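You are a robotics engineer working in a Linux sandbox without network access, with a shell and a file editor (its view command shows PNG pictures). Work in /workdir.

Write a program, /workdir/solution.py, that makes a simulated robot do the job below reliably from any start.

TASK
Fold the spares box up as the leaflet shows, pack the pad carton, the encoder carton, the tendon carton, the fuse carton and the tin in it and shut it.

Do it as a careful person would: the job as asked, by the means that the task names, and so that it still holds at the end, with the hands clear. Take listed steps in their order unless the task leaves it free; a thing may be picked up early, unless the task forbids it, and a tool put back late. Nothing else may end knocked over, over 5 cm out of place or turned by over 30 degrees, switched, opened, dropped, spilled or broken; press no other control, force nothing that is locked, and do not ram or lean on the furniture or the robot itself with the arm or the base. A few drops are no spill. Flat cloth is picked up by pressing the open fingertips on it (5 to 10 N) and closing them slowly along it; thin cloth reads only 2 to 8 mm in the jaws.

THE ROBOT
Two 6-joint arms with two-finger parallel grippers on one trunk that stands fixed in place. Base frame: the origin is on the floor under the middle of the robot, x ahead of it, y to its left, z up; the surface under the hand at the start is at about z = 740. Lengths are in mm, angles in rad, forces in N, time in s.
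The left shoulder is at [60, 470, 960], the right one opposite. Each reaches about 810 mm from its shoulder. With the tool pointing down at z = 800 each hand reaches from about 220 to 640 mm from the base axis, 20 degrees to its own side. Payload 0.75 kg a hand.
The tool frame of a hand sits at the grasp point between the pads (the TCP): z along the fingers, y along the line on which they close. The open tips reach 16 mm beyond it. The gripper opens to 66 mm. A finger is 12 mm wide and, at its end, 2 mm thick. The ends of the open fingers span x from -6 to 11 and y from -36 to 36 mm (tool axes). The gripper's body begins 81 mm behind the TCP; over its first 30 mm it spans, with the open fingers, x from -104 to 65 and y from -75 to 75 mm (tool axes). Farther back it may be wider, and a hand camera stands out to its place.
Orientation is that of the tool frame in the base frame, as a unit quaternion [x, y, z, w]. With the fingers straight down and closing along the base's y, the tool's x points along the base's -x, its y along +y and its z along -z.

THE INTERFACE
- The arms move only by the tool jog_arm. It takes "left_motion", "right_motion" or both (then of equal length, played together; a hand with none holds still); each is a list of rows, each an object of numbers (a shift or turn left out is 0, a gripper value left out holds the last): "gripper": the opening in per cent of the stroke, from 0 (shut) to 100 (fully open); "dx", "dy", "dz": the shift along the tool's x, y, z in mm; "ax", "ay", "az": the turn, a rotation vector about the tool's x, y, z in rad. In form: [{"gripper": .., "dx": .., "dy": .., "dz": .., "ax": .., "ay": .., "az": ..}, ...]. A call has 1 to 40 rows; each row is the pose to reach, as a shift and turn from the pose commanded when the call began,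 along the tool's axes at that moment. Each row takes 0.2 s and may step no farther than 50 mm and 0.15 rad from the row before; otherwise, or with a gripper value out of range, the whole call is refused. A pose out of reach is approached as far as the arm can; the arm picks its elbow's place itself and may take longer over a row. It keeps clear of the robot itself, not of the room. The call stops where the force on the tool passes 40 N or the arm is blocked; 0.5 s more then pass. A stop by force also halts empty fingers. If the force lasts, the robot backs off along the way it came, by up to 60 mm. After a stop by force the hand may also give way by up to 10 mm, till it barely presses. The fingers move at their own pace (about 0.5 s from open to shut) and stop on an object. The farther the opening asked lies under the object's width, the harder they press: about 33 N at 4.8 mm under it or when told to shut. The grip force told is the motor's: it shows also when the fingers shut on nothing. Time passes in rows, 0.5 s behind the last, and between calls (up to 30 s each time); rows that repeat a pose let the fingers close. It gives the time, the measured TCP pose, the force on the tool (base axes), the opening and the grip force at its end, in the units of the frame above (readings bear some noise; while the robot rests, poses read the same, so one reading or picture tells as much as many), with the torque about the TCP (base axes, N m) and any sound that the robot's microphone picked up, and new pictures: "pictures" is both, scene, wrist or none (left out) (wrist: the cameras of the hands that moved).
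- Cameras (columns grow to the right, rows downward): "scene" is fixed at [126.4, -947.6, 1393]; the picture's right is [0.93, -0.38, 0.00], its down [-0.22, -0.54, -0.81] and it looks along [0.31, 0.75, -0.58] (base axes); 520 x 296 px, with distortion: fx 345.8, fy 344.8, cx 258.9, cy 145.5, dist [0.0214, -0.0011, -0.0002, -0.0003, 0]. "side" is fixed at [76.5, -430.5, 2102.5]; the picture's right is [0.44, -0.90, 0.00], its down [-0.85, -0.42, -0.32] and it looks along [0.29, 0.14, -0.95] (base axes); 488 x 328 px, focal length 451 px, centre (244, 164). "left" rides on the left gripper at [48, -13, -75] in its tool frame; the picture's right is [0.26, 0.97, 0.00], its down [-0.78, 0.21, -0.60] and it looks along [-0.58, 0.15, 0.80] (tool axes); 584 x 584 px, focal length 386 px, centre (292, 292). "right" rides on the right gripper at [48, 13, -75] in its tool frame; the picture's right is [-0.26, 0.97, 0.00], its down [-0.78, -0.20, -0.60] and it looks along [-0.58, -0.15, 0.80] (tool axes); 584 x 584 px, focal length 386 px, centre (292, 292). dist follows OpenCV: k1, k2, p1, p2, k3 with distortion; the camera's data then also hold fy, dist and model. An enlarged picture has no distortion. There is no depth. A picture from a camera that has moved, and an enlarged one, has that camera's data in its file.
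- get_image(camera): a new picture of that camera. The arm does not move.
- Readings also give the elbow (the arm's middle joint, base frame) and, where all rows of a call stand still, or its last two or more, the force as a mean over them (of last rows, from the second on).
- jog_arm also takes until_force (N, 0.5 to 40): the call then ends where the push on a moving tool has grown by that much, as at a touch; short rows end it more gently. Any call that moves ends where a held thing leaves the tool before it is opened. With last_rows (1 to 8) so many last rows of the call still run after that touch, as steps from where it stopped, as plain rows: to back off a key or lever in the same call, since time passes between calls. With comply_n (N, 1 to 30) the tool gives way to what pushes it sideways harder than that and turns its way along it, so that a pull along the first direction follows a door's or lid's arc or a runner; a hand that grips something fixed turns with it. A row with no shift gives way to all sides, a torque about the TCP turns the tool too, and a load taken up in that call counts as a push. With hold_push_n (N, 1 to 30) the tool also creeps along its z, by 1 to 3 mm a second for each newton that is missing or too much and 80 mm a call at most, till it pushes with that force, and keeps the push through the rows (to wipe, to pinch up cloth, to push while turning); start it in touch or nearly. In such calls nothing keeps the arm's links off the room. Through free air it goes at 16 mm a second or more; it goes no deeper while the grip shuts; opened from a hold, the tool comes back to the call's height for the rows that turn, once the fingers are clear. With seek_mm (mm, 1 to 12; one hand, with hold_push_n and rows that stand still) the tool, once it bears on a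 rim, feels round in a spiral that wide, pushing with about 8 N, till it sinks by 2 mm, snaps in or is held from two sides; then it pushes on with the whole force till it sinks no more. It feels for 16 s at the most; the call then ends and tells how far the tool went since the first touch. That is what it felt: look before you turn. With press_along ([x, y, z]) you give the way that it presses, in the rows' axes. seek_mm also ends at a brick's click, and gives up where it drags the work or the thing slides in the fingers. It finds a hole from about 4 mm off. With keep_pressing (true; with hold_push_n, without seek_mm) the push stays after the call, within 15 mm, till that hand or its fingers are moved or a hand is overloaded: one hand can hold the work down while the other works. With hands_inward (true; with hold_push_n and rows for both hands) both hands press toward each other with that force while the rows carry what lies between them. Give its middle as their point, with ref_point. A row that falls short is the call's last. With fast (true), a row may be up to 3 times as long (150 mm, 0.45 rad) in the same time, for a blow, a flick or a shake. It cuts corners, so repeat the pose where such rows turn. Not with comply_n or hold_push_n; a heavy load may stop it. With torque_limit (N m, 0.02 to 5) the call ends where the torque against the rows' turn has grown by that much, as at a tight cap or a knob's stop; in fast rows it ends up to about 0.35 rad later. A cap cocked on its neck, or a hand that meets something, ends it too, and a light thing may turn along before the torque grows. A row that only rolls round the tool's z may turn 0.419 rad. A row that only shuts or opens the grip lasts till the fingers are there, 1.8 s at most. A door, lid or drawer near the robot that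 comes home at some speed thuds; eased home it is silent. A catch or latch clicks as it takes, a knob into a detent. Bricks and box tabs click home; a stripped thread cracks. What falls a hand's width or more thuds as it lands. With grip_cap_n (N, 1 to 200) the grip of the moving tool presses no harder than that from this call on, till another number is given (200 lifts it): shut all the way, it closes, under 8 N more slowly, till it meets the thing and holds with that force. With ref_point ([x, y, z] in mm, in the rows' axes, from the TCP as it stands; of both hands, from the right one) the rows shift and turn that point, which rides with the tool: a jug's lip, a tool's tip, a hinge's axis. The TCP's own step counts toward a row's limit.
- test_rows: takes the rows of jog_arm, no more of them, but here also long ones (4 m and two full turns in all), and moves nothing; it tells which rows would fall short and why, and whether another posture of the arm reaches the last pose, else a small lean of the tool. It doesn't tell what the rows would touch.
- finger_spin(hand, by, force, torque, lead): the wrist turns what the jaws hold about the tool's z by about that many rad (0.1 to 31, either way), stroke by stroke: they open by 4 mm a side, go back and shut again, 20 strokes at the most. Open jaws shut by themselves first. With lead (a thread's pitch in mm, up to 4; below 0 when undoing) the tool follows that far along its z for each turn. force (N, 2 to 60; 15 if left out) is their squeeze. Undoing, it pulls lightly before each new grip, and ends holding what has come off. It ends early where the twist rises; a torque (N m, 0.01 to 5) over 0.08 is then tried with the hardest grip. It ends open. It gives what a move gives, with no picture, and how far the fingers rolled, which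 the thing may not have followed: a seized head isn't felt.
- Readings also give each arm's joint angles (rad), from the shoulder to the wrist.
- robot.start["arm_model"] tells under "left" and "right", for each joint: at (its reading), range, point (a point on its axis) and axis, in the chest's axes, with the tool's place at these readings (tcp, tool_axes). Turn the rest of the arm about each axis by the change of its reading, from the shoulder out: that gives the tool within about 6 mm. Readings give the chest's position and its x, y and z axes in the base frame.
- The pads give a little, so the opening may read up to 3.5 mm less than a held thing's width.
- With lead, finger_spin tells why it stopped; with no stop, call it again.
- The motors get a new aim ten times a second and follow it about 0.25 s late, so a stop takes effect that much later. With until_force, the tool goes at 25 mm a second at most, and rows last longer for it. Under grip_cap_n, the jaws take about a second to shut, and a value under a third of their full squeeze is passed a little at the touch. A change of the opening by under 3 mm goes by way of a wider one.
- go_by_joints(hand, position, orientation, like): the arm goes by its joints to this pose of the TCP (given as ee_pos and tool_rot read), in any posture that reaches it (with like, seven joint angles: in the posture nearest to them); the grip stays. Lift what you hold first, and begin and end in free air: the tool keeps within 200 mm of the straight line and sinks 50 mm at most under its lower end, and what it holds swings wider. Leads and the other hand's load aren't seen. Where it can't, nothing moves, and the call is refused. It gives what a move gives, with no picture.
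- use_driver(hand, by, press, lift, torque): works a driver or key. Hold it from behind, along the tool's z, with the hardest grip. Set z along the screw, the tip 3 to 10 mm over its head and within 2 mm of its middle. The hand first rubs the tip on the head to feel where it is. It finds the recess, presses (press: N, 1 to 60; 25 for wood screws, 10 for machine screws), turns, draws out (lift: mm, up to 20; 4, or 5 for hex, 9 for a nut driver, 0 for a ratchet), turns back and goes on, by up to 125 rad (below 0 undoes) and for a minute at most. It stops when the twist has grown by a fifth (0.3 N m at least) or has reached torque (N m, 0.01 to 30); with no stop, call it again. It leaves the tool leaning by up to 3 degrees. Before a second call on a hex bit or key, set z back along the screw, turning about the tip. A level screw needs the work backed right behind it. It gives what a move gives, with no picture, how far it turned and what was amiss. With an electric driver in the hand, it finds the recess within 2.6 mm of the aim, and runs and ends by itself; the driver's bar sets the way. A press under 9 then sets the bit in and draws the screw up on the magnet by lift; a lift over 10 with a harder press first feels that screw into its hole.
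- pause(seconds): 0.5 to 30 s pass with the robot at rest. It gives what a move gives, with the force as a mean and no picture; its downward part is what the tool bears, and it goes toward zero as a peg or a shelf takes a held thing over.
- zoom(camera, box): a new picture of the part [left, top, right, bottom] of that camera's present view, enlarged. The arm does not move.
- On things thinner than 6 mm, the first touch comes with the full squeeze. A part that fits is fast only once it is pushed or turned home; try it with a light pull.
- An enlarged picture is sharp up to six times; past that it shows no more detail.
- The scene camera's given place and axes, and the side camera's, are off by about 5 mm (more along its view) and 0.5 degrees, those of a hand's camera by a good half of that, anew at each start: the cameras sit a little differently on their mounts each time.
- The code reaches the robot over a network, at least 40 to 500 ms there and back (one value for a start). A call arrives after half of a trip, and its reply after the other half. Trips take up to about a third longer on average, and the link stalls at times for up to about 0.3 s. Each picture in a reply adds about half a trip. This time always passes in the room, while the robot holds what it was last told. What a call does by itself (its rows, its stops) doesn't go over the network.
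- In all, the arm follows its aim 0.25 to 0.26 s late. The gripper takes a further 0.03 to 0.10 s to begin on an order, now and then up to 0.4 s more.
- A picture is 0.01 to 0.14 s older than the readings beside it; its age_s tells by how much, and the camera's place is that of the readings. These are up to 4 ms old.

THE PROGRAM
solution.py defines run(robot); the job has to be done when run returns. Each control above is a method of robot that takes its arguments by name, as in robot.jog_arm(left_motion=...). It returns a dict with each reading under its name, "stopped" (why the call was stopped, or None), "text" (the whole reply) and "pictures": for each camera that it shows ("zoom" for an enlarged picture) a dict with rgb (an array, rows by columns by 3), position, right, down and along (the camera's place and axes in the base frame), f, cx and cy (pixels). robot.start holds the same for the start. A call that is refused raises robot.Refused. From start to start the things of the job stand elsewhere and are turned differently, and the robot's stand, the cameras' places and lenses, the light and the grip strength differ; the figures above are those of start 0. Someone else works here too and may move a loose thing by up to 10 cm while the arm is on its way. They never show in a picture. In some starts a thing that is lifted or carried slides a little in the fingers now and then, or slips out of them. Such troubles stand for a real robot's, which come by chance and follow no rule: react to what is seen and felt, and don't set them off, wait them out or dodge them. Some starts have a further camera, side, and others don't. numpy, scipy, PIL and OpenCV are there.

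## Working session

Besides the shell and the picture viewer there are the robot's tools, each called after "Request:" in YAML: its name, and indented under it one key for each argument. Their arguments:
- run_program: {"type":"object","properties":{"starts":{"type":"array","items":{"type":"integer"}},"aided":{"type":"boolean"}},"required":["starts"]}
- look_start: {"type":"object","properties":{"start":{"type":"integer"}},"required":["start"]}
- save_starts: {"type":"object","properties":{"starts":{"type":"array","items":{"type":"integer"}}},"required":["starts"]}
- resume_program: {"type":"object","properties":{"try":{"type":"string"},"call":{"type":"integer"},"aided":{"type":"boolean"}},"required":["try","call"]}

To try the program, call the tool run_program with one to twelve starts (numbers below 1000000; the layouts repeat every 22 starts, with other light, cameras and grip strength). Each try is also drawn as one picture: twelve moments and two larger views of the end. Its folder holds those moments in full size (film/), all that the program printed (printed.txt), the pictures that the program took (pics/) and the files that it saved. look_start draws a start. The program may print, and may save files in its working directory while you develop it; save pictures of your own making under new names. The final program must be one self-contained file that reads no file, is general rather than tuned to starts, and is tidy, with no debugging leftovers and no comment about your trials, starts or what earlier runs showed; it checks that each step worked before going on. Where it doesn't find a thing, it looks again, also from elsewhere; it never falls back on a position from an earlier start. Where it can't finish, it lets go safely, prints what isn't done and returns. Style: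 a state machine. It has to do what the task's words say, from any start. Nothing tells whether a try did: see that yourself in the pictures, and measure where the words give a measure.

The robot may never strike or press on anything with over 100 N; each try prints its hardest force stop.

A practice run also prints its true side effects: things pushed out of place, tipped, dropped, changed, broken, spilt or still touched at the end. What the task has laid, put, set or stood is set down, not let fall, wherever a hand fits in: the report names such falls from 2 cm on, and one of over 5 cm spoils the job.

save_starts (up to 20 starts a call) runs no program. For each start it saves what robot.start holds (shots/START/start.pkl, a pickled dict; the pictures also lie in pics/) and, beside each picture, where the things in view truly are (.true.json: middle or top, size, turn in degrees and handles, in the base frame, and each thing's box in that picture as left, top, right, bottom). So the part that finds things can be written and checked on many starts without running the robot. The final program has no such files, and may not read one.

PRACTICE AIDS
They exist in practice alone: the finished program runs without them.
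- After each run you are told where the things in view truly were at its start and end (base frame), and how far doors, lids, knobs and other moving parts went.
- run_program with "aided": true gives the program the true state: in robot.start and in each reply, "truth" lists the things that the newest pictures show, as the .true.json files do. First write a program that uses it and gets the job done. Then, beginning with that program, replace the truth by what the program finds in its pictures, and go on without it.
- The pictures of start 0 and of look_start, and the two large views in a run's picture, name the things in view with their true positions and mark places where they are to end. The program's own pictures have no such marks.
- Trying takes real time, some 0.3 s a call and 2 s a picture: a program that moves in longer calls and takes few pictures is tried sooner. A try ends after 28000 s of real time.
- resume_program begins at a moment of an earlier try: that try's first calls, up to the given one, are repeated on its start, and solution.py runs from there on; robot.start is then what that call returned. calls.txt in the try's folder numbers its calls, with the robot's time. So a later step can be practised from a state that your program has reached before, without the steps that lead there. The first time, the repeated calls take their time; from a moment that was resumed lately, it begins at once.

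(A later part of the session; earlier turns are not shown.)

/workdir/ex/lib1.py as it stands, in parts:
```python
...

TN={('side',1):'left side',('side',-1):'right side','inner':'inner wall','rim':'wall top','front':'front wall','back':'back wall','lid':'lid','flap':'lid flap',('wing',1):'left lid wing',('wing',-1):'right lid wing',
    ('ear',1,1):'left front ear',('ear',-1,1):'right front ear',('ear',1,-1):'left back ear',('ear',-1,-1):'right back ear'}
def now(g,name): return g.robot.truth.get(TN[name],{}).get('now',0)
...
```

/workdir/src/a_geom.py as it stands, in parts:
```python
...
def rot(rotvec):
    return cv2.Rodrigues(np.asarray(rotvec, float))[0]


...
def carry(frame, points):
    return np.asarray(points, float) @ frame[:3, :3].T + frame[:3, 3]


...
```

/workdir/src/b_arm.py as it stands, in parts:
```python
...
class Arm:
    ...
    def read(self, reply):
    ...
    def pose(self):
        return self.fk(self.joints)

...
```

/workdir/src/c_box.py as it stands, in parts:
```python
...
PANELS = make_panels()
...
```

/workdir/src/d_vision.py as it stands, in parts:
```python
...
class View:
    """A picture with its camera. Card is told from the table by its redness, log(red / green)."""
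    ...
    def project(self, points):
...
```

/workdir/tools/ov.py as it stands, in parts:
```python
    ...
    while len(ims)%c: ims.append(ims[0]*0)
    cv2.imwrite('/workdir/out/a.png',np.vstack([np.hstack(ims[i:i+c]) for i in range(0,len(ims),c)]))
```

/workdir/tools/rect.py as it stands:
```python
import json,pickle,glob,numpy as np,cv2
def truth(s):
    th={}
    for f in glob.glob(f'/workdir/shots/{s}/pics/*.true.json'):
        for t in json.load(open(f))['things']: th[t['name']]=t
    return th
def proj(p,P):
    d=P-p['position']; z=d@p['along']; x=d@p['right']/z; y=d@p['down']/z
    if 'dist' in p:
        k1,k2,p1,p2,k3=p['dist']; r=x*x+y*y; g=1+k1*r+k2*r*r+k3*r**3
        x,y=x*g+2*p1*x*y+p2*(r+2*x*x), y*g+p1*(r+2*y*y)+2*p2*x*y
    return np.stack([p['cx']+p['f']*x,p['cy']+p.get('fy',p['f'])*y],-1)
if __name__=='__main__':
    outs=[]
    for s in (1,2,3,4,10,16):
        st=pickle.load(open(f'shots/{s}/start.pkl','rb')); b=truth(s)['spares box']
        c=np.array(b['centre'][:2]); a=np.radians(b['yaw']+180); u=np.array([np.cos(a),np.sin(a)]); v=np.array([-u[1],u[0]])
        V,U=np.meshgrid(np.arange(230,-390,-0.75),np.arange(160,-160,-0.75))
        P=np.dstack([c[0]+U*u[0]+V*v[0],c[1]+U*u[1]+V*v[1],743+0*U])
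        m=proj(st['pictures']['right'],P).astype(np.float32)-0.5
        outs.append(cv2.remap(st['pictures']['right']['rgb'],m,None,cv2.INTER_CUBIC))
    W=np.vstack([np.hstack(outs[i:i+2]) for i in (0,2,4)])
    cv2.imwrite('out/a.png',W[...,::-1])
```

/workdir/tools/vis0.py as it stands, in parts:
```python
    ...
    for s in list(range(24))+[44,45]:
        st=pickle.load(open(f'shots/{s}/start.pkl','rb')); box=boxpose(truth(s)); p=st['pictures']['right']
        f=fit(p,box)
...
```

```bash
cd /workdir
cat tools/lib.py | head -60; ls shots/0 shots/0/pics; python3 - <<'EOF'
import json,glob
for f in sorted(glob.glob('/workdir/shots/3/pics/*.true.json')):
    d=json.load(open(f)); print(f, type(d))
    for t in (d if isinstance(d,list) else d.get('things',d)):
        if 'spares box ' not in t['name']: print('  ',t)
EOF
cat ex/p13*.py ex/p14_rimpress.py
```

```text
import sys,time,pickle,glob,os; sys.path.insert(0,'/workdir/tools')
for _f in sorted(glob.glob('/workdir/src/[a-y]_*.py')): exec(compile(open(_f).read(),_f,'exec'))
import vis0
np.set_printoptions(suppress=True,linewidth=220,precision=2)
shots/0:
pics
start.pkl

shots/0/pics:
000_left.json
000_left.png
000_left.true.json
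000_right.json
000_right.png
000_right.true.json
000_scene.json
000_scene.png
000_scene.true.json
000_side.json
000_side.png
000_side.true.json
/workdir/shots/3/pics/000_left.true.json <class 'dict'>
   {'name': 'spares box', 'centre': [423.0, -46.0, 742.0], 'size': [163.0, 173.0, 3.0], 'yaw': 175.0, 'tilt': 0, 'foot_top_z': [740.0, 743.0]}
   {'name': 'pad carton', 'centre': [346.0, 125.0, 752.0], 'size': [62.0, 40.0, 19.0], 'yaw': -156.0, 'tilt': 0, 'foot_top_z': [743.0, 762.0]}
   {'name': 'encoder carton', 'centre': [336.0, 265.0, 750.0], 'size': [48.0, 42.0, 20.0], 'yaw': -65.0, 'tilt': 0, 'foot_top_z': [740.0, 760.0], 'box': [280, 0, 351, 36]}
   {'name': 'tendon carton', 'centre': [499.0, 131.0, 752.0], 'size': [55.0, 36.0, 18.0], 'yaw': 133.0, 'tilt': 0, 'foot_top_z': [743.0, 761.0], 'box': [64, 126, 148, 175]}
   {'name': 'fuse carton', 'centre': [623.0, 122.0, 749.0], 'size': [50.0, 28.0, 18.0], 'yaw': 138.0, 'tilt': 0, 'foot_top_z': [740.0, 758.0]}
   {'name': 'tin', 'centre': [435.0, 266.0, 749.0], 'size': [43.0, 43.0, 18.0], 'yaw': -168.0, 'tilt': 0, 'foot_top_z': [740.0, 758.0], 'box': [250, 109, 302, 165]}
/workdir/shots/3/pics/000_right.true.json <class 'dict'>
   {'name': 'spares box', 'centre': [423.0, -46.0, 742.0], 'size': [163.0, 173.0, 3.0], 'yaw': 175.0, 'tilt': 0, 'foot_top_z': [740.0, 743.0], 'box': [264, 127, 441, 291]}
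   {'name': 'pad carton', 'centre': [346.0, 125.0, 752.0], 'size': [62.0, 40.0, 19.0], 'yaw': -156.0, 'tilt': 0, 'foot_top_z': [743.0, 762.0], 'box': [495, 58, 574, 150]}
   {'name': 'encoder carton', 'centre': [336.0, 265.0, 750.0], 'size': [48.0, 42.0, 20.0], 'yaw': -65.0, 'tilt': 0, 'foot_top_z': [740.0, 760.0]}
   {'name': 'tendon carton', 'centre': [499.0, 131.0, 752.0], 'size': [55.0, 36.0, 18.0], 'yaw': 133.0, 'tilt': 0, 'foot_top_z': [743.0, 761.0]}
   {'name': 'fuse carton', 'centre': [623.0, 122.0, 749.0], 'size': [50.0, 28.0, 18.0], 'yaw': 138.0, 'tilt': 0, 'foot_top_z': [740.0, 758.0], 'box': [487, 335, 500, 351]}
   {'name': 'tin', 'centre': [435.0, 266.0, 749.0], 'size': [43.0, 43.0, 18.0], 'yaw': -168.0, 'tilt': 0, 'foot_top_z': [740.0, 758.0]}
/workdir/shots/3/pics/000_scene.true.json <class 'dict'>
   {'name': 'spares box', 'centre': [423.0, -46.0, 742.0], 'size': [163.0, 173.0, 3.0], 'yaw': 175.0, 'tilt': 0, 'foot_top_z': [740.0, 743.0], 'box': [232, 150, 292, 193]}
   {'name': 'pad carton', 'centre': [346.0, 125.0, 752.0], 'size': [62.0, 40.0, 19.0], 'yaw': -156.0, 'tilt': 0, 'foot_top_z': [743.0, 762.0], 'box': [200, 145, 209, 159]}
   {'name': 'encoder carton', 'centre': [336.0, 265.0, 750.0], 'size': [48.0, 42.0, 20.0], 'yaw': -65.0, 'tilt': 0, 'foot_top_z': [740.0, 760.0], 'box': [180, 128, 198, 141]}
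   {'name': 'tendon carton', 'centre': [499.0, 131.0, 752.0], 'size': [55.0, 36.0, 18.0], 'yaw': 133.0, 'tilt': 0, 'foot_top_z': [743.0, 761.0], 'box': [237, 131, 254, 141]}
   {'name': 'fuse carton', 'centre': [623.0, 122.0, 749.0], 'size': [50.0, 28.0, 18.0], 'yaw': 138.0, 'tilt': 0, 'foot_top_z': [740.0, 758.0], 'box': [267, 123, 281, 131]}
   {'name': 'tin', 'centre': [435.0, 266.0, 749.0], 'size': [43.0, 43.0, 18.0], 'yaw': -168.0, 'tilt': 0, 'foot_top_z': [740.0, 758.0]}
/workdir/shots/3/pics/000_side.true.json <class 'dict'>
   {'name': 'spares box', 'centre': [423.0, -46.0, 742.0], 'size': [163.0, 173.0, 3.0], 'yaw': 175.0, 'tilt': 0, 'foot_top_z': [740.0, 743.0], 'box': [226, 142, 305, 215]}
   {'name': 'pad carton', 'centre': [346.0, 125.0, 752.0], 'size': [62.0, 40.0, 19.0], 'yaw': -156.0, 'tilt': 0, 'foot_top_z': [743.0, 762.0], 'box': [184, 182, 205, 211]}
   {'name': 'encoder carton', 'centre': [336.0, 265.0, 750.0], 'size': [48.0, 42.0, 20.0], 'yaw': -65.0, 'tilt': 0, 'foot_top_z': [740.0, 760.0], 'box': [127, 176, 150, 197]}
   {'name': 'tendon carton', 'centre': [499.0, 131.0, 752.0], 'size': [55.0, 36.0, 18.0], 'yaw': 133.0, 'tilt': 0, 'foot_top_z': [743.0, 761.0], 'box': [195, 125, 221, 149]}
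   {'name': 'fuse carton', 'centre': [623.0, 122.0, 749.0], 'size': [50.0, 28.0, 18.0], 'yaw': 138.0, 'tilt': 0, 'foot_top_z': [740.0, 758.0], 'box': [213, 83, 235, 103]}
   {'name': 'tin', 'centre': [435.0, 266.0, 749.0], 'size': [43.0, 43.0, 18.0], 'yaw': -168.0, 'tilt': 0, 'foot_top_z': [740.0, 758.0], 'box': [141, 140, 159, 157]}
def experiment(g):
    L,R,w=g.left,g.right,g.world
    g.call('get_image',camera='right')
    G=grab(g,L,'inner',49.1,0,0,15)
    g.move(L,[on(g,'inner',{'inner':f},G) for f in np.linspace(60,45,3)],free=False,spin=0.4)
    T=L.aimed; g.follow(L,[(T,0,-Z*f,carry(w.box,(0,144,0))) for f in (2,4)]); tell(g,L,'holding'); snap(g,'held')
    ear(g,R,1,-1,150,5,np.pi); ear(g,R,-1,-1,150,5,0)
    ear(g,R,1,1,150,12,0); snap(g,'ears')
    hold(g,R,(0,-38),-Y,16,np.pi,F=8); snap(g,'anchored')
    g.move(L,[on(g,'inner',{'inner':f},G) for f in np.linspace(50,80,4)],free=False,spin=0.4)
    for part in ((0.05,0.1,0.2,0.3),(0.45,0.6,0.8,1)):
        g.move(L,[on(g,'inner',{'front':86*k,'inner':80-75*k},G) for k in part],free=False,speed=30,spin=0.3); tell(g,L,'lift')
    g.call('pause',seconds=2); g.grip(L,40); T=L.aimed; g.move(L,[shifted(T,Z*35+w.box[:3,1]*35)]); g.view(L); tell(g,L,'released'); snap(g,'lifted')
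    g.move(L,[hand(w.box,190,130,-40,0)])
    rollover(g,L,R)
def experiment(g):
    L,R,w=g.left,g.right,g.world
    w.x[:3]=truebox(g)+(3.5,1.5,0); C=crease(g,'front',0)
    follow=lambda st,**k: g.follow(L,st,loose=True,**k)
    def S(z,o,F=0,cmd=None,p=20): T=turn(w.box[:3,1],np.radians(p),carry(C,(0,0,z)))@hand(C,1.25-o/2,z,0,0); return T,o if cmd is None else cmd,-Z*F,T[:3,3]
    T=lean_pose(w.box,(-58,84,57),-X,25,-np.pi/2); p=T[:3,3]
    g.fly(R,R.solve(shifted(T,Z*50+vec(-20,0,0))),0); g.move(R,[shifted(T,Z*15)],speed=60); g.settle(R,1.5,2); g.view(R)
    g.follow(R,[(shifted(T,Z*z),0,-Z*f,p) for z,f in ((8,0),(4,0),(2,0),(0,0),(0,2))]); tell(g,R,'touch'); say(heard(g))
    for F in (5,9,13):
        g.follow(R,[(shifted(T,-Z*3),0,-Z*F,p)]*3); tell(g,R,'press %d'%F); say(heard(g))
    g.view(R); snap(g,'pressed')
    follow([S(6,o) for o in (14,20,25,25)]); tell(g,L,'open')
    unhold(g,R); tell(g,R,'off'); follow([S(6,o) for o in (30,40,50,50)]); tell(g,L,'open'); g.view(L)
```

```bash
cd /workdir && cat tools/vis0.py | head -30; cat > tools/lay.py <<'EOF'
exec(open('/workdir/tools/lib.py').read())
import json
def truth(S):
    out={}
    for f in glob.glob(f'/workdir/shots/{S}/pics/*.true.json'):
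        for t in json.load(open(f))['things']: out[t['name']]=t
    return out
def start(S): return pickle.load(open(f'/workdir/shots/{S}/start.pkl','rb'))
EOF
cat > /tmp/l.py <<'EOF'
exec(open('/workdir/tools/lay.py').read())
ims=[]
for S in range(22):
    T=truth(S); st=start(S); v=View(st['pictures']['scene'])
    x,y=np.meshgrid(np.arange(800,140,-3.),np.arange(480,-760,-3.),indexing='ij'); P=np.dstack([x,y,np.full(x.shape,740.)]); p=v.project(P).astype(np.float32)
    im=cv2.remap(v.rgb[...,::-1].copy(),p[...,0]-.5,p[...,1]-.5,cv2.INTER_LINEAR)
    px=lambda q:(int((480-q[1])/3),int((800-q[0])/3))
    for n,t in T.items():
        if 'spares box' in n: continue
        cv2.circle(im,px(t['centre']),3,(0,0,255) if 'carton' in n or n=='tin' else (255,0,0),-1)
    b=T['spares box']; B=pose(b['centre'],rot(Z*np.radians(b['yaw']+180)))
    for n,pn in PANELS.items(): cv2.polylines(im,[np.array([px(q) for q in carry(B,pn[3])])],True,(0,255,255),1)
    cv2.putText(im,str(S),(3,14),0,0.5,(0,255,255),1); ims.append(im)
    print(S,'box',b['centre'][:2],b['yaw'],'| items',[(n[:3],*map(int,t['centre'][:2])) for n,t in T.items() if 'carton' in n or n=='tin'],'|',[(n,*map(int,t['centre']),t.get('yaw'),t.get('size')) for n,t in T.items() if not('carton' in n or n=='tin' or 'spares' in n or 'ball' in n)])
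ims+=[ims[0]*0]*2
cv2.imwrite('/workdir/out/a.png',np.vstack([np.hstack(ims[i:i+4]) for i in range(0,24,4)]))
EOF
python3 /tmp/l.py | sed "s/[' ]//g"
```

```text
import sys; sys.path.insert(0,'/workdir/tools')
import numpy as np,cv2,pickle
from scipy.spatial.transform import Rotation as Rot
from scipy.ndimage import map_coordinates
from rect import proj,truth
HALF=[(0,193.5),(27,193.5),(28.5,196.6),(61.5,196.6),(63,193.5),(76,193.5),(78.8,144.4),(78.8,138),(84.8,138),(84.8,142.4),(120.8,142.4),(130.8,122.7),(130.8,84.1),(132.5,84.1),(132.5,-84.1),(130.8,-84.1),(130.8,-122.7),(120.8,-142.4),(84.8,-142.4),(84.8,-138.3),(77.5,-138.3),(78,-144.3),(86,-146.3),(94,-151.5),(103,-161),(111.5,-174.5),(120.2,-191.7),(120.2,-278),(78,-294.3),(77.5,-301.3),(72.3,-301.5),(60.5,-344.3),(0,-344.3)]
OUT=np.array(HALF+[(-a,b) for a,b in HALF[-2:0:-1]])
def samples(step=4):
    P=[];N=[];I=[]
    for k,(a,b) in enumerate(zip(OUT,np.roll(OUT,-1,0))):
        L=np.linalg.norm(b-a)
        if L<8: continue
        t=(b-a)/L; n=np.array([-t[1],t[0]])
        for s in np.linspace(2.5,L-2.5,max(2,int(L/step))): P.append(a+t*s);N.append(n);I.append(k)
    return np.array(P),np.array(N),np.array(I)
SP,SN,SI=samples()
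def chroma(rgb,s=0.8):
    l=np.log(cv2.GaussianBlur(rgb.astype(np.float32),(0,0),s)+4); return l[...,0]-l[...,1], l[...,1]
def moved(p,x):
    R=Rot.from_rotvec(x[3:]).as_matrix(); q=dict(p); q['position']=p['position']+x[:3]
    for k in('right','down','along'): q[k]=R@p[k]
    return q
def world(box,P,z):
    c,s=np.cos(box[2]),np.sin(box[2]); return np.column_stack([box[0]+c*P[:,0]-s*P[:,1],box[1]+s*P[:,0]+c*P[:,1],740+z+0*P[:,0]])
def find(p,ch,lum,box,reach):
    W=world(box,SP,0); Nw=world(box,SP+SN,0)-W
    facing=((p['position']-W)*Nw).sum(1)>0; W[:,2]+=np.where(facing,0,2.5)
    T=np.cross(Nw,[0,0,1.]); a=proj(p,W); t=proj(p,W+T)-a; n=np.column_stack([-t[:,1],t[:,0]]); n/=np.linalg.norm(n,axis=1)[:,None]
    n*=np.sign(((proj(p,W+Nw)-a)*n).sum(1))[:,None]; t=np.column_stack([-n[:,1],n[:,0]])
    s=np.arange(-reach-4,reach+4.01,0.5); G=a[:,None,None]+n[:,None,None]*s[None,:,None,None]+t[:,None,None]*np.array([-2,0,2.])[None,None,:,None]-0.5
0box[360.0,-265.0]-152.0|items[(pad,457,20),(enc,557,-66),(ten,582,55),(fus,351,91),(tin,485,-106)]|[]
1box[414.0,-131.0]167.0|items[(pad,397,126),(enc,493,282),(ten,570,101),(fus,304,121),(tin,586,221)]|[]
2box[433.0,-151.0]176.0|items[(pad,326,60),(enc,505,153),(ten,325,253),(fus,578,156),(tin,371,163)]|[]
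3box[423.0,-46.0]175.0|items[(pad,346,125),(enc,336,265),(ten,499,131),(fus,623,122),(tin,435,266)]|[]
4box[492.0,-37.0]-173.0|items[(pad,297,30),(enc,364,302),(ten,441,218),(fus,581,275),(tin,582,161)]|[]
5box[371.0,-184.0]178.0|items[(pad,295,175),(enc,600,189),(ten,464,200),(fus,532,72),(tin,321,-14)]|[]
6box[298.0,-95.0]179.0|items[(pad,347,42),(enc,342,181),(ten,472,109),(fus,510,32),(tin,556,110)]|[]
7box[396.0,-54.0]146.0|items[(pad,369,223),(enc,613,313),(ten,595,81),(fus,371,324),(tin,273,168)]|[]
8box[391.0,-302.0]175.0|items[(pad,405,126),(enc,332,-40),(ten,459,-50),(fus,598,90),(tin,597,-19)]|[]
9box[463.0,-95.0]-148.0|items[(pad,331,226),(enc,486,315),(ten,711,259),(fus,324,130),(tin,412,277)]|[]
10box[396.0,-192.0]177.0|items[(pad,521,144),(enc,545,33),(ten,413,146),(fus,420,72),(tin,311,68)]|[]
11box[474.0,-125.0]-176.0|items[(pad,642,170),(enc,318,96),(ten,449,133),(fus,557,153),(tin,341,-12)]|[]
12box[316.0,-248.0]-167.0|items[(pad,461,-43),(enc,548,-48),(ten,556,137),(fus,345,54),(tin,639,80)]|[]
13box[285.0,-163.0]147.0|items[(pad,392,73),(enc,519,187),(ten,626,91),(fus,287,175),(tin,489,-14)]|[]
14box[352.0,-164.0]-176.0|items[(pad,352,107),(enc,333,206),(ten,562,183),(fus,433,133),(tin,636,120)]|[]
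15box[412.0,-226.0]-151.0|items[(pad,287,0),(enc,380,30),(ten,416,139),(fus,547,55),(tin,607,-98)]|[]
16box[404.0,-60.0]152.0|items[(pad,316,250),(enc,524,183),(ten,423,242),(fus,689,152),(tin,523,282)]|[]
17box[453.0,-50.0]165.0|items[(pad,388,205),(enc,493,217),(ten,521,286),(fus,578,198),(tin,651,190)]|[]
18box[440.0,-136.0]157.0|items[(pad,453,40),(enc,539,115),(ten,578,31),(fus,299,157),(tin,660,116)]|[]
19box[444.0,-112.0]-169.0|items[(pad,274,191),(enc,431,142),(ten,523,132),(fus,433,221),(tin,617,96)]|[]
20box[465.0,-214.0]-170.0|items[(pad,328,23),(enc,360,120),(ten,510,48),(fus,593,119),(tin,566,-1)]|[]
21box[421.0,-54.0]150.0|items[(pad,509,250),(enc,423,240),(ten,493,115),(fus,317,209),(tin,648,145)]|[]
```

View /workdir/out/a.png

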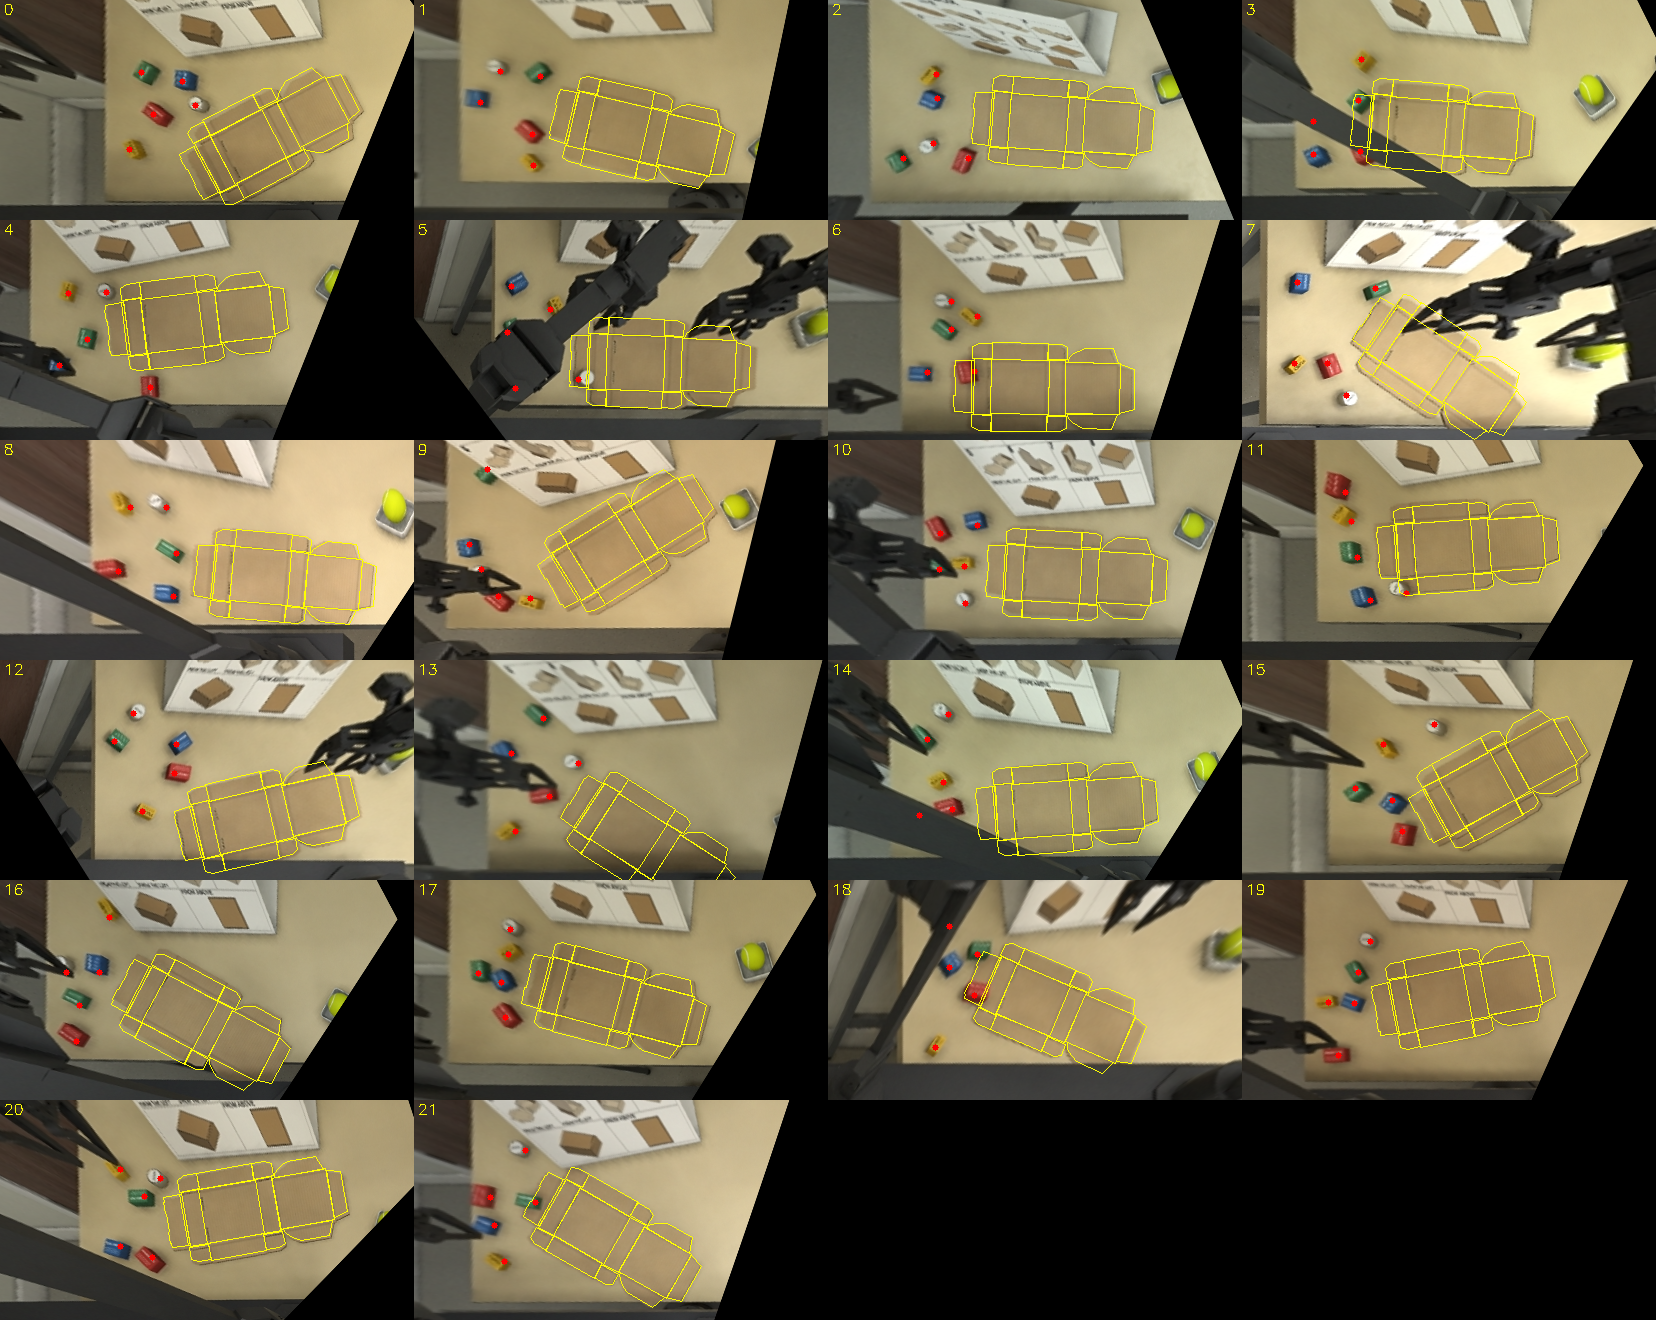

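```bash
cd /workdir && ls ex; cat ex/p12*.py | head -40; for r in 040 041 045 048 049; do echo "## $r"; sed -n '/^def experiment/,/^SNAP/p' runs/$r*/solution.py | grep -v ^SNAP | cut -c1-260 | tail -n +3 | head -12; done
```

```text
cal.py
lib1.py
p1.py
p10.py
p11.py
p12.py
p13.py
p14.py
p14_rimpress.py
p15.py
p16.py
p17.py
p18.py
p19.py
p2.py
p20.py
p21.py
p22.py
p3.py
p4.py
p5.py
p6.py
p7.py
p8.py
p9.py
def experiment(g):
    L,R,w=g.left,g.right,g.world
    g.robot.truth['pad carton']=dict(centre=(352,107),yaw=105); devmove(g,L,'pad carton',(440,205)); g.call('get_image',camera='scene'); snap(g,'cleared')
    hold(g,R,(0,-38),-Y,16,np.pi,F=8)
    G=grab(g,L,'inner',49.1,0,0,25); say(G[:3,3])
    for part in ((0.05,0.1,0.2,0.3),(0.45,0.6,0.8,1)):
        g.move(L,[on(g,'inner',{'front':84*k,'inner':90-89*k},G) for k in part],free=False,speed=30,spin=0.3); tell(g,L,'lift')
    g.call('pause',seconds=2); g.view(L); g.grip(L,40); T=L.aimed; g.move(L,[shifted(T,Z*35+w.box[:3,1]*35)]); g.view(L); tell(g,L,'released'); snap(g,'lifted')
    g.move(L,[hand(w.box,190,130,-40,0)])
    rollover(g,L,R)
## 040
    g.call('get_image',camera='right')
    g.anchor(R); g.move(R,[shifted(R.aimed,Z*30-Y*10)],opening=66,grip_cap_n=200); g.move(R,[hand(w.box,120,90,0,0)]); relook(g,R); shift(g,R,('side',-1),0,(378,-120,np.radians(4))); g.fly(R,g.rest(R))
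    g.robot.truth['pad carton']=dict(centre=(352,107),yaw=105); devmove(g,L,'pad carton',(440,205))
    hold(g,R,(0,-125),-Y,20,0,F=4)
    ear(g,L,-1,1,150,12,0); unhold(g,R); g.fly(R,g.rest(R)); snap(g,'ear1')
    G=grab(g,L,'inner',49.1,0,0,15)
    g.move(L,[on(g,'inner',{'inner':f},G) for f in np.linspace(90,45,6)],free=False,spin=0.4)
    T=L.aimed; g.follow(L,[(T,0,-Z*f,carry(w.box,(0,144,0))) for f in (2,4)]); tell(g,L,'holding'); snap(g,'held')
    ear(g,R,1,-1,150,5,np.pi); ear(g,R,-1,-1,150,5,0)
    ear(g,R,1,1,150,12,0); snap(g,'ears')
    hold(g,R,(0,-38),-Y,16,np.pi,F=8); snap(g,'anchored')
    g.move(L,[on(g,'inner',{'inner':f},G) for f in np.linspace(50,80,4)],free=False,spin=0.4)
## 041
    g.call('get_image',camera='right')
    G=grab(g,L,'inner',49.1,0,0,15)
    g.move(L,[on(g,'inner',{'inner':f},G) for f in np.linspace(60,45,3)],free=False,spin=0.4)
    T=L.aimed; g.follow(L,[(T,0,-Z*f,carry(w.box,(0,144,0))) for f in (2,4)]); tell(g,L,'holding'); snap(g,'held')
    ear(g,R,1,-1,150,5,np.pi); ear(g,R,-1,-1,150,5,0)
    ear(g,R,1,1,150,12,0); snap(g,'ears')
    hold(g,R,(0,-38),-Y,16,np.pi,F=8); snap(g,'anchored')
    g.move(L,[on(g,'inner',{'inner':f},G) for f in np.linspace(50,80,4)],free=False,spin=0.4)
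    for part in ((0.05,0.1,0.2,0.3),(0.45,0.6,0.8,1)):
        g.move(L,[on(g,'inner',{'front':86*k,'inner':80-75*k},G) for k in part],free=False,speed=30,spin=0.3); tell(g,L,'lift')
    g.call('pause',seconds=2); g.grip(L,40); T=L.aimed; g.move(L,[shifted(T,Z*35+w.box[:3,1]*35)]); g.view(L); tell(g,L,'released'); snap(g,'lifted')
    g.move(L,[hand(w.box,190,130,-40,0)])
## 045
    g.anchor(L); G=np.linalg.inv(w.box)@L.aimed; w.x[:3]=truebox(g)+(3.5,1.5,0); G=np.linalg.inv(w.box)@L.aimed; say(G[:3,3])
    w.x[:2]=(370,-45); g.move(L,[w.box@G],free=False,speed=40); tell(g,L,'dragged'); w.x[:3]=truebox(g)+(3.5,1.5,0); C=crease(g,'front',0)
    follow=lambda st,**k: g.follow(L,st,loose=True,**k)
    def S(z,o,F=0,cmd=None,p=20): T=turn(w.box[:3,1],np.radians(p),carry(C,(0,0,z)))@hand(C,1.25-o/2,z,0,0); return T,o if cmd is None else cmd,-Z*F,T[:3,3]
    follow([S(6,16,p=p) for p in (0,0,4,8,12,16,20)]+[S(6,o) for o in (11,10,10)]); tell(g,L,'leaned'); snap(g,'leaned')
    T=lean_pose(w.box,(-52,81,57),unit(vec(-0.5,-0.87,0)),40,np.pi); p=T[:3,3]
    g.fly(R,R.solve(shifted(T,Z*50+vec(-20,-35,0))),0); g.view(R); g.move(R,[shifted(T,Z*15)],speed=60); g.settle(R,1.5,2); g.view(R)
    g.follow(R,[(shifted(T,Z*z),0,-Z*f,p) for z,f in ((8,0),(4,0),(2,0),(0,0),(0,2))]); tell(g,R,'touch'); say(heard(g))
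    for F in (5,9,13):
        g.follow(R,[(shifted(T,-Z*3),0,-Z*F,p)]*3); tell(g,R,'press %d'%F); say(heard(g))
    g.view(R); g.view(L); snap(g,'pressed')
    follow([S(6,o) for o in (14,20,25,25)]); tell(g,L,'open')
## 048
    w.x[:3]=truebox(g)+(3.5,1.5,0); C=crease(g,'front',0)
    follow=lambda st,**k: g.follow(L,st,loose=True,**k)
    def S(z,o,F=0,cmd=None,p=20): T=turn(w.box[:3,1],np.radians(p),carry(C,(0,0,z)))@hand(C,1.25-o/2,z,0,0); return T,o if cmd is None else cmd,-Z*F,T[:3,3]
    T=lean_pose(w.box,(-58,84,57),-X,25,-np.pi/2); p=T[:3,3]
    g.fly(R,R.solve(shifted(T,Z*50+vec(-20,0,0))),0); g.move(R,[shifted(T,Z*15)],speed=60); g.settle(R,1.5,2); g.view(R)
    g.follow(R,[(shifted(T,Z*z),0,-Z*f,p) for z,f in ((8,0),(4,0),(2,0),(0,0),(0,2))]); tell(g,R,'touch'); say(heard(g))
    for F in (5,9,13):
        g.follow(R,[(shifted(T,-Z*3),0,-Z*F,p)]*3); tell(g,R,'press %d'%F); say(heard(g))
    g.view(R); snap(g,'pressed')
    follow([S(6,o) for o in (14,20,25,25)]); tell(g,L,'open')
    unhold(g,R); tell(g,R,'off'); follow([S(6,o) for o in (30,40,50,50)]); tell(g,L,'open'); g.view(L)

## 049
    g.fly(R,g.rest(R)); w.x[:3]=truebox(g)+(3.5,1.5,0)
    H=lambda z: hand(w.box,83.2,z,0,0)
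    g.move(L,[H(25)],opening=30); g.grip(L,0); w.x[:3]=(405,-30,np.radians(2)); g.move(L,[H(26)],free=False,speed=50,spin=0.15); g.grip(L,30); g.move(L,[H(90)]); relook(g,L); snap(g,'placed')
    for s,roll,lean in ((-1,0,15),(1,np.pi,12)):
        n=('wing',s); T=hand(crease(g,n,-235),20,80,0,roll); g.fly(R,R.solve(T)); relook(g,R)
        phi=pinch(g,R,n,43.8,-235,roll,0,44,a=11,F=12,hold=2)
        fold(g,R,n,43.8,-235,roll,phi,155,lean); snap(g,'wing')
    T=pick(R,hand(crease(g,'flap',0),20,80,0,0)); roll=0 if np.allclose(T,hand(crease(g,'flap',0),20,80,0,0)) else np.pi; say(roll)
    g.fly(R,R.solve(T)); relook(g,R); pinch(g,R,'flap',43,0,roll,0,44,a=11,F=12,hold=2); snap(g,'flaplip')
```

```bash
cd /workdir && f(){ cat runs/$1*/say.txt | sed 's/ r \[[^]]*\]//;s/left /L/g;s/right /R/g;s/back ear/be/g;s/front ear/fe/g;s/inner wall/in/;s/front wall/fw/;s/wall top/rim/;s/ tilt 0//;s/741.0//;s/\.0,/,/g;s/  */ /g' | cut -c1-215; }; f 041 | tail -32 | head -30; echo; f 045 | tail -22; f 048 | tail -12
```

```text
248 got at [ -83.8 -128.6 29.1] d [-2.4 -1.4 -2.9] w=2.1 g=31.1 F=11 | Rbe=1.9 in=34.7 rim=1.5 Lfe=-4.3 Rfe=84.6 | box [370, -113, 742.0] -177.0
249 75 at [-38.5 -95.1 30.2] d [ 0.4 -0.5 -2.3] w=2.1 g=30.9 F=7 | Rbe=74.6 in=35.1 back wall=-0.7 rim=2.1 fw=-1.0 Lbe=85.6 Rside=90.5 Lfe=-4.3 Rfe=84.6 | box [370, -113, 743.0] -176.0
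250 150 at [-61.2 -42.6 28.9] d [-1.8 2.5 -3.6] w=2.1 g=31.2 F=14 | Rbe=150.1 in=34.5 Rside=89.9 rim=2.1 fw=-1.1 Lfe=-4.3 Rfe=84.6 Lbe=85.6 | box [370, -113, 742.0] -176.0
254 free at [-35.6 -83.9 90.8] d [ 1.8 -0.7 0.8] w=24.8 g=0.0 F=9 | in=34.1 rim=1.5 Rbe=85.9 fw=-0.7 Lfe=-4.3 Lbe=85.5 Rfe=84.6 Rside=85.3 | box [368, -114, 742.0] -177.0
 look 86 141 [3.4 1.3 0.6]
258 got at [ 81.6 124.9 25.7] d [ 0.2 -2.3 -6.3] w=2.0 g=31.1 F=32 | in=34.1 rim=1.6 fw=-0.7 Rfe=84.6 Lside=88.9 Rside=85.3 Lbe=85.5 Rbe=85.9 | box [368, -114, 743.0] -177.0
259 75 at [40.7 94.2 29.2] d [ 1.8 -0.4 -3.3] w=2.0 g=31.4 F=2 | Lfe=74.9 in=34.8 rim=4.4 fw=-4.9 Lside=90.0 Rfe=84.6 Rside=85.3 Lbe=85.5 Rbe=85.9 | box [368, -114, 746.0] -177.0
260 150 at [55. 48.6 26.8] d [-4.4 3.5 -5.7] w=2.6 g=30.7 F=31 | Lfe=142.3 in=32.9 rim=1.3 Lside=85.9 Rfe=84.6 Lbe=85.5 Rside=85.3 | box [365, -116, 742.0] -177.0
264 free at [37.4 83.4 87.5] d [ 0. 0.2 -2.5] w=24.8 g=0.1 F=9 | in=33.0 rim=0.8 Lfe=81.7 Rfe=84.6 Lside=84.2 Rside=85.3 Lbe=85.5 Rbe=85.9 | box [365, -116, 742.0] -177.0
== snap 264 ears t=477.6
267 hold at [ -1.2 -41.6 5.2] d [-1.2 -3.6 1.3] w=0.0 g=24.2 F=25 | in=32.7 rim=0.8 Lbe=85.5 Rbe=85.9 Lside=84.2 Rside=85.3 Lfe=81.7 | box [366, -115, ] -177.0
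== snap 267 anchored t=484.1
269 lift at [ -1.6 143.4 60.2] d [-1.6 0.7 -0.8] w=1.9 g=30.7 F=15 | in=53.9 rim=8.4 Lbe=85.5 Rbe=85.9 fw=20.2 Lfe=81.6 Lside=84.2 Rfe=84.6 | box [366, -115, ] -177.0
270 lift at [-0.4 94.3 96.4] d [-0.4 4.3 2.7] w=1.9 g=31.2 F=26 | in=16.9 rim=-1.1 Lbe=85.5 Rbe=85.9 fw=77.3 Lside=81.9 Rside=84.4 Lfe=87.1 | box [366, -115, ] -177.0
274 released at [ 0.4 128.8 127. ] d [ 0.4 3.7 -1.7] w=40.0 g=None F=0 | Lbe=85.5 Rbe=85.9 in=33.2 Lside=81.9 Rside=84.4 rim=1.4 fw=39.8 Lfe=81.7 | box [366, -115, ] -177.0
== snap 274 lifted t=None
276 outside at [ 0.1 148. 65.2] d [ 0.1 -0.7 -1.3] w=65.9 g=0.1 F=10 | in=33.2 rim=1.4 Lbe=85.5 Rbe=85.9 fw=39.8 Lside=81.9 Rside=84.4 Lfe=81.7 | box [366, -115, ] -177.0
277 f1 at [ 2.7 92.9 83.4] d [2.7 1.8 1.6] w=65.9 g=0.0 F=13 | in=40.4 rim=3.6 Lbe=85.5 Rbe=85.9 fw=55.8 Lfe=82.0 Rfe=85.0 Lside=81.7 | box [366, -115, ] -177.0
278 psi=80 at [ 2.9 69.9 76.6] d [ 2.9 -7.4 21.7] w=47.6 g=0.0 F=20 | in=89.3 rim=14.1 fw=76.6 Rbe=85.9 Lbe=85.5 Lfe=87.3 Rfe=87.4 Lside=80.4 | box [366, -115, ] -177.0
279 psi=105 at [ 2.6 57.3 77. ] d [ 2.6 -17.3 37.9] w=49.3 g=0.0 F=24 | rim=14.0 in=89.8 fw=89.0 Lbe=85.5 Rbe=85.9 Lfe=103.9 Rfe=89.5 Lside=83.5 | box [366, -115, ] -177.0
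280 psi=130 at [ 3. 60.6 64.6] d [ 3. -16.2 33.4] w=33.0 g=0.0 F=23 | rim=13.3 in=112.4 fw=88.9 Lbe=85.5 Lfe=89.4 Rbe=85.9 Rfe=89.4 Lside=84.1 | box [366, -115, ] -177.0
== snap 281 psi130 t=None
284 alone at [ 2.9 60.3 64.6] d [ 2.9 -16.5 33.4] w=33.0 g=0.0 F=23 | rim=13.3 in=113.4 fw=89.2 Lfe=89.5 Rfe=89.5 Lside=84.1 Rside=83.8 Lbe=85.5 Rbe=85.9 | box [366, -115, ] -177.0
285 psi=150 at [ 3. 67. 57.2] d [ 3. -10.9 32.1] w=22.6 g=0.0 F=27 | rim=13.0 in=119.0 fw=89.7 Lfe=89.5 Rfe=89.5 Lside=84.3 Rside=84.2 Lbe=85.5 Rbe=85.8 | box [366, -114, 747.0] -177.0 tilt 4
286 psi=165 at [ 3.1 69. 53. ] d [ 3.1 -10.8 32.1] w=17.1 g=0.0 F=32 | rim=14.4 in=120.4 fw=89.7 Lfe=89.5 Rfe=89.5 Lside=84.7 Rside=84.6 Lbe=85.5 Rbe=85.8 | box [366, -114, 747.0] -177.0 tilt 4
288 psi=180 at [-3.6 91.5 4.4] d [ -3.6 8.2 -11.6] w=8.6 g=0.0 F=22 | fw=51.1 Lfe=82.6 Lside=84.2 Rfe=85.0 in=71.2 rim=6.2 Rside=85.3 Lbe=84.7 Rbe=85.0 | box [357, -50, ] -176.0
['stops so far: 2, the hardest at 40 N']
289 shut at [-3.7 91.7 2.1] d [ -3.7 8.5 -11.9] w=4.6 g=0.0 F=22 | fw=51.0 Lfe=82.6 Lside=84.1 Rfe=85.0 in=71.1 rim=6.2 Rside=85.3 Lbe=84.7 Rbe=85.0 | box [357, -51, ] -176.0
['stops so far: 2, the hardest at 40 N']
== snap 290 squeezed t=None

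[ 3. 81.2 2. ]
300 dragged at [ 0.5 79.7 1.8] d [-2.6 -1.4 -0.2] w=8.4 g=25.4 F=21 | fw=90.5 in=119.9 rim=59.5 Lside=87.8 Rside=87.8 Lbe=84.6 Rbe=85.0 | box [365, -49, 742.0] -176.0
 STOP 301 stopped in row 10 (Lhand): the held thing Lthe tool; the commanded pose is now the measured one
 STOP 302 stopped (Lhand): the held thing Lthe tool; the commanded pose is now the measured one
303 leaned at [-0.5 85.3 5. ] d [-0.5 2.4 -1. ] w=9.3 g=6.2 F=17 | fw=90.5 in=121.1 rim=57.6 Lside=87.8 Rside=87.9 Lbe=84.4 Rbe=84.8 | box [364, -46, 742.0] -175.0
== snap 303 leaned t=542.2
Traceback (most recent call last):
 File "solution.py", line 810, in run
 try: experiment(rig)
 File "solution.py", line 1075, in experiment
 g.fly(R,R.solve(shifted(T,Z*50+vec(-20,-35,0))),0); g.view(R); g.move(R,[shifted(T,Z*15)],speed=60); g.settle(R,1.5,2); g.view(R)
 File "solution.py", line 189, in solve
 raise Trouble(f"the {self.name} hand can't reach {np.round(tip[:3, 3])}")
<run_path>.Trouble: the Rhand can't reach [291. -5. 847.]

== snap 303 end t=542.2
['stops so far: 2, the hardest at 40 N']
310 press 5 at [-57.1 82.2 56.1] d [ 0.9 -1.8 2.1] w=0.0 g=24.7 F=16 | fw=90.5 in=118.8 rim=60.1 Rfe=90.0 Rside=87.9 Lside=87.9 Lbe=84.4 Rbe=84.8 | box [365, -45, 742.0] -176.0
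['stops so far: 2, the hardest at 40 N']
311 press 9 at [-57. 81.6 53.8] d [ 1. -2.4 -0.2] w=0.0 g=24.1 F=21 | fw=89.9 in=100.0 rim=80.2 Rfe=89.6 Rside=88.8 Lside=88.8 Lbe=84.4 Rbe=84.8 | box [365, -45, 742.0] -176.0
['heard: click, click', 'stops so far: 2, the hardest at 40 N']
312 press 13 at [-56.9 81.2 53.7] d [ 1.1 -2.8 -0.3] w=0.0 g=24.4 F=26 | fw=90.2 in=99.9 rim=80.5 Rfe=89.9 Rside=88.8 Lside=88.8 Lbe=84.4 Rbe=84.8 | box [365, -45, 742.0] -176.0
['stops so far: 2, the hardest at 40 N']
== snap 313 pressed t=None
314 open at [-1.5 76.1 4.2] d [-1.5 0.8 -1.8] w=25.1 g=0.0 F=20 | in=98.4 fw=90.3 rim=82.0 Rfe=90.0 Rside=88.9 Lside=88.9 Lbe=84.4 Rbe=84.8 | box [364, -45, 742.0] -176.0
316 off at [-57.4 79.8 137. ] d [-0.7 -1. -1.9] w=0.0 g=24.6 F=8 | in=98.0 fw=89.5 rim=81.1 Rfe=89.6 Lside=88.9 Rside=88.9 Lbe=84.4 Rbe=84.8 | box [364, -47, ] -176.0
317 open at [-0.3 63.7 5. ] d [-0.3 0.9 -1. ] w=50.0 g=0.1 F=23 | in=98.0 fw=89.5 rim=81.1 Rfe=89.6 Lside=88.9 Rside=88.9 Lbe=84.4 Rbe=84.7 | box [365, -49, ] -176.0
== snap 318 end t=None
```

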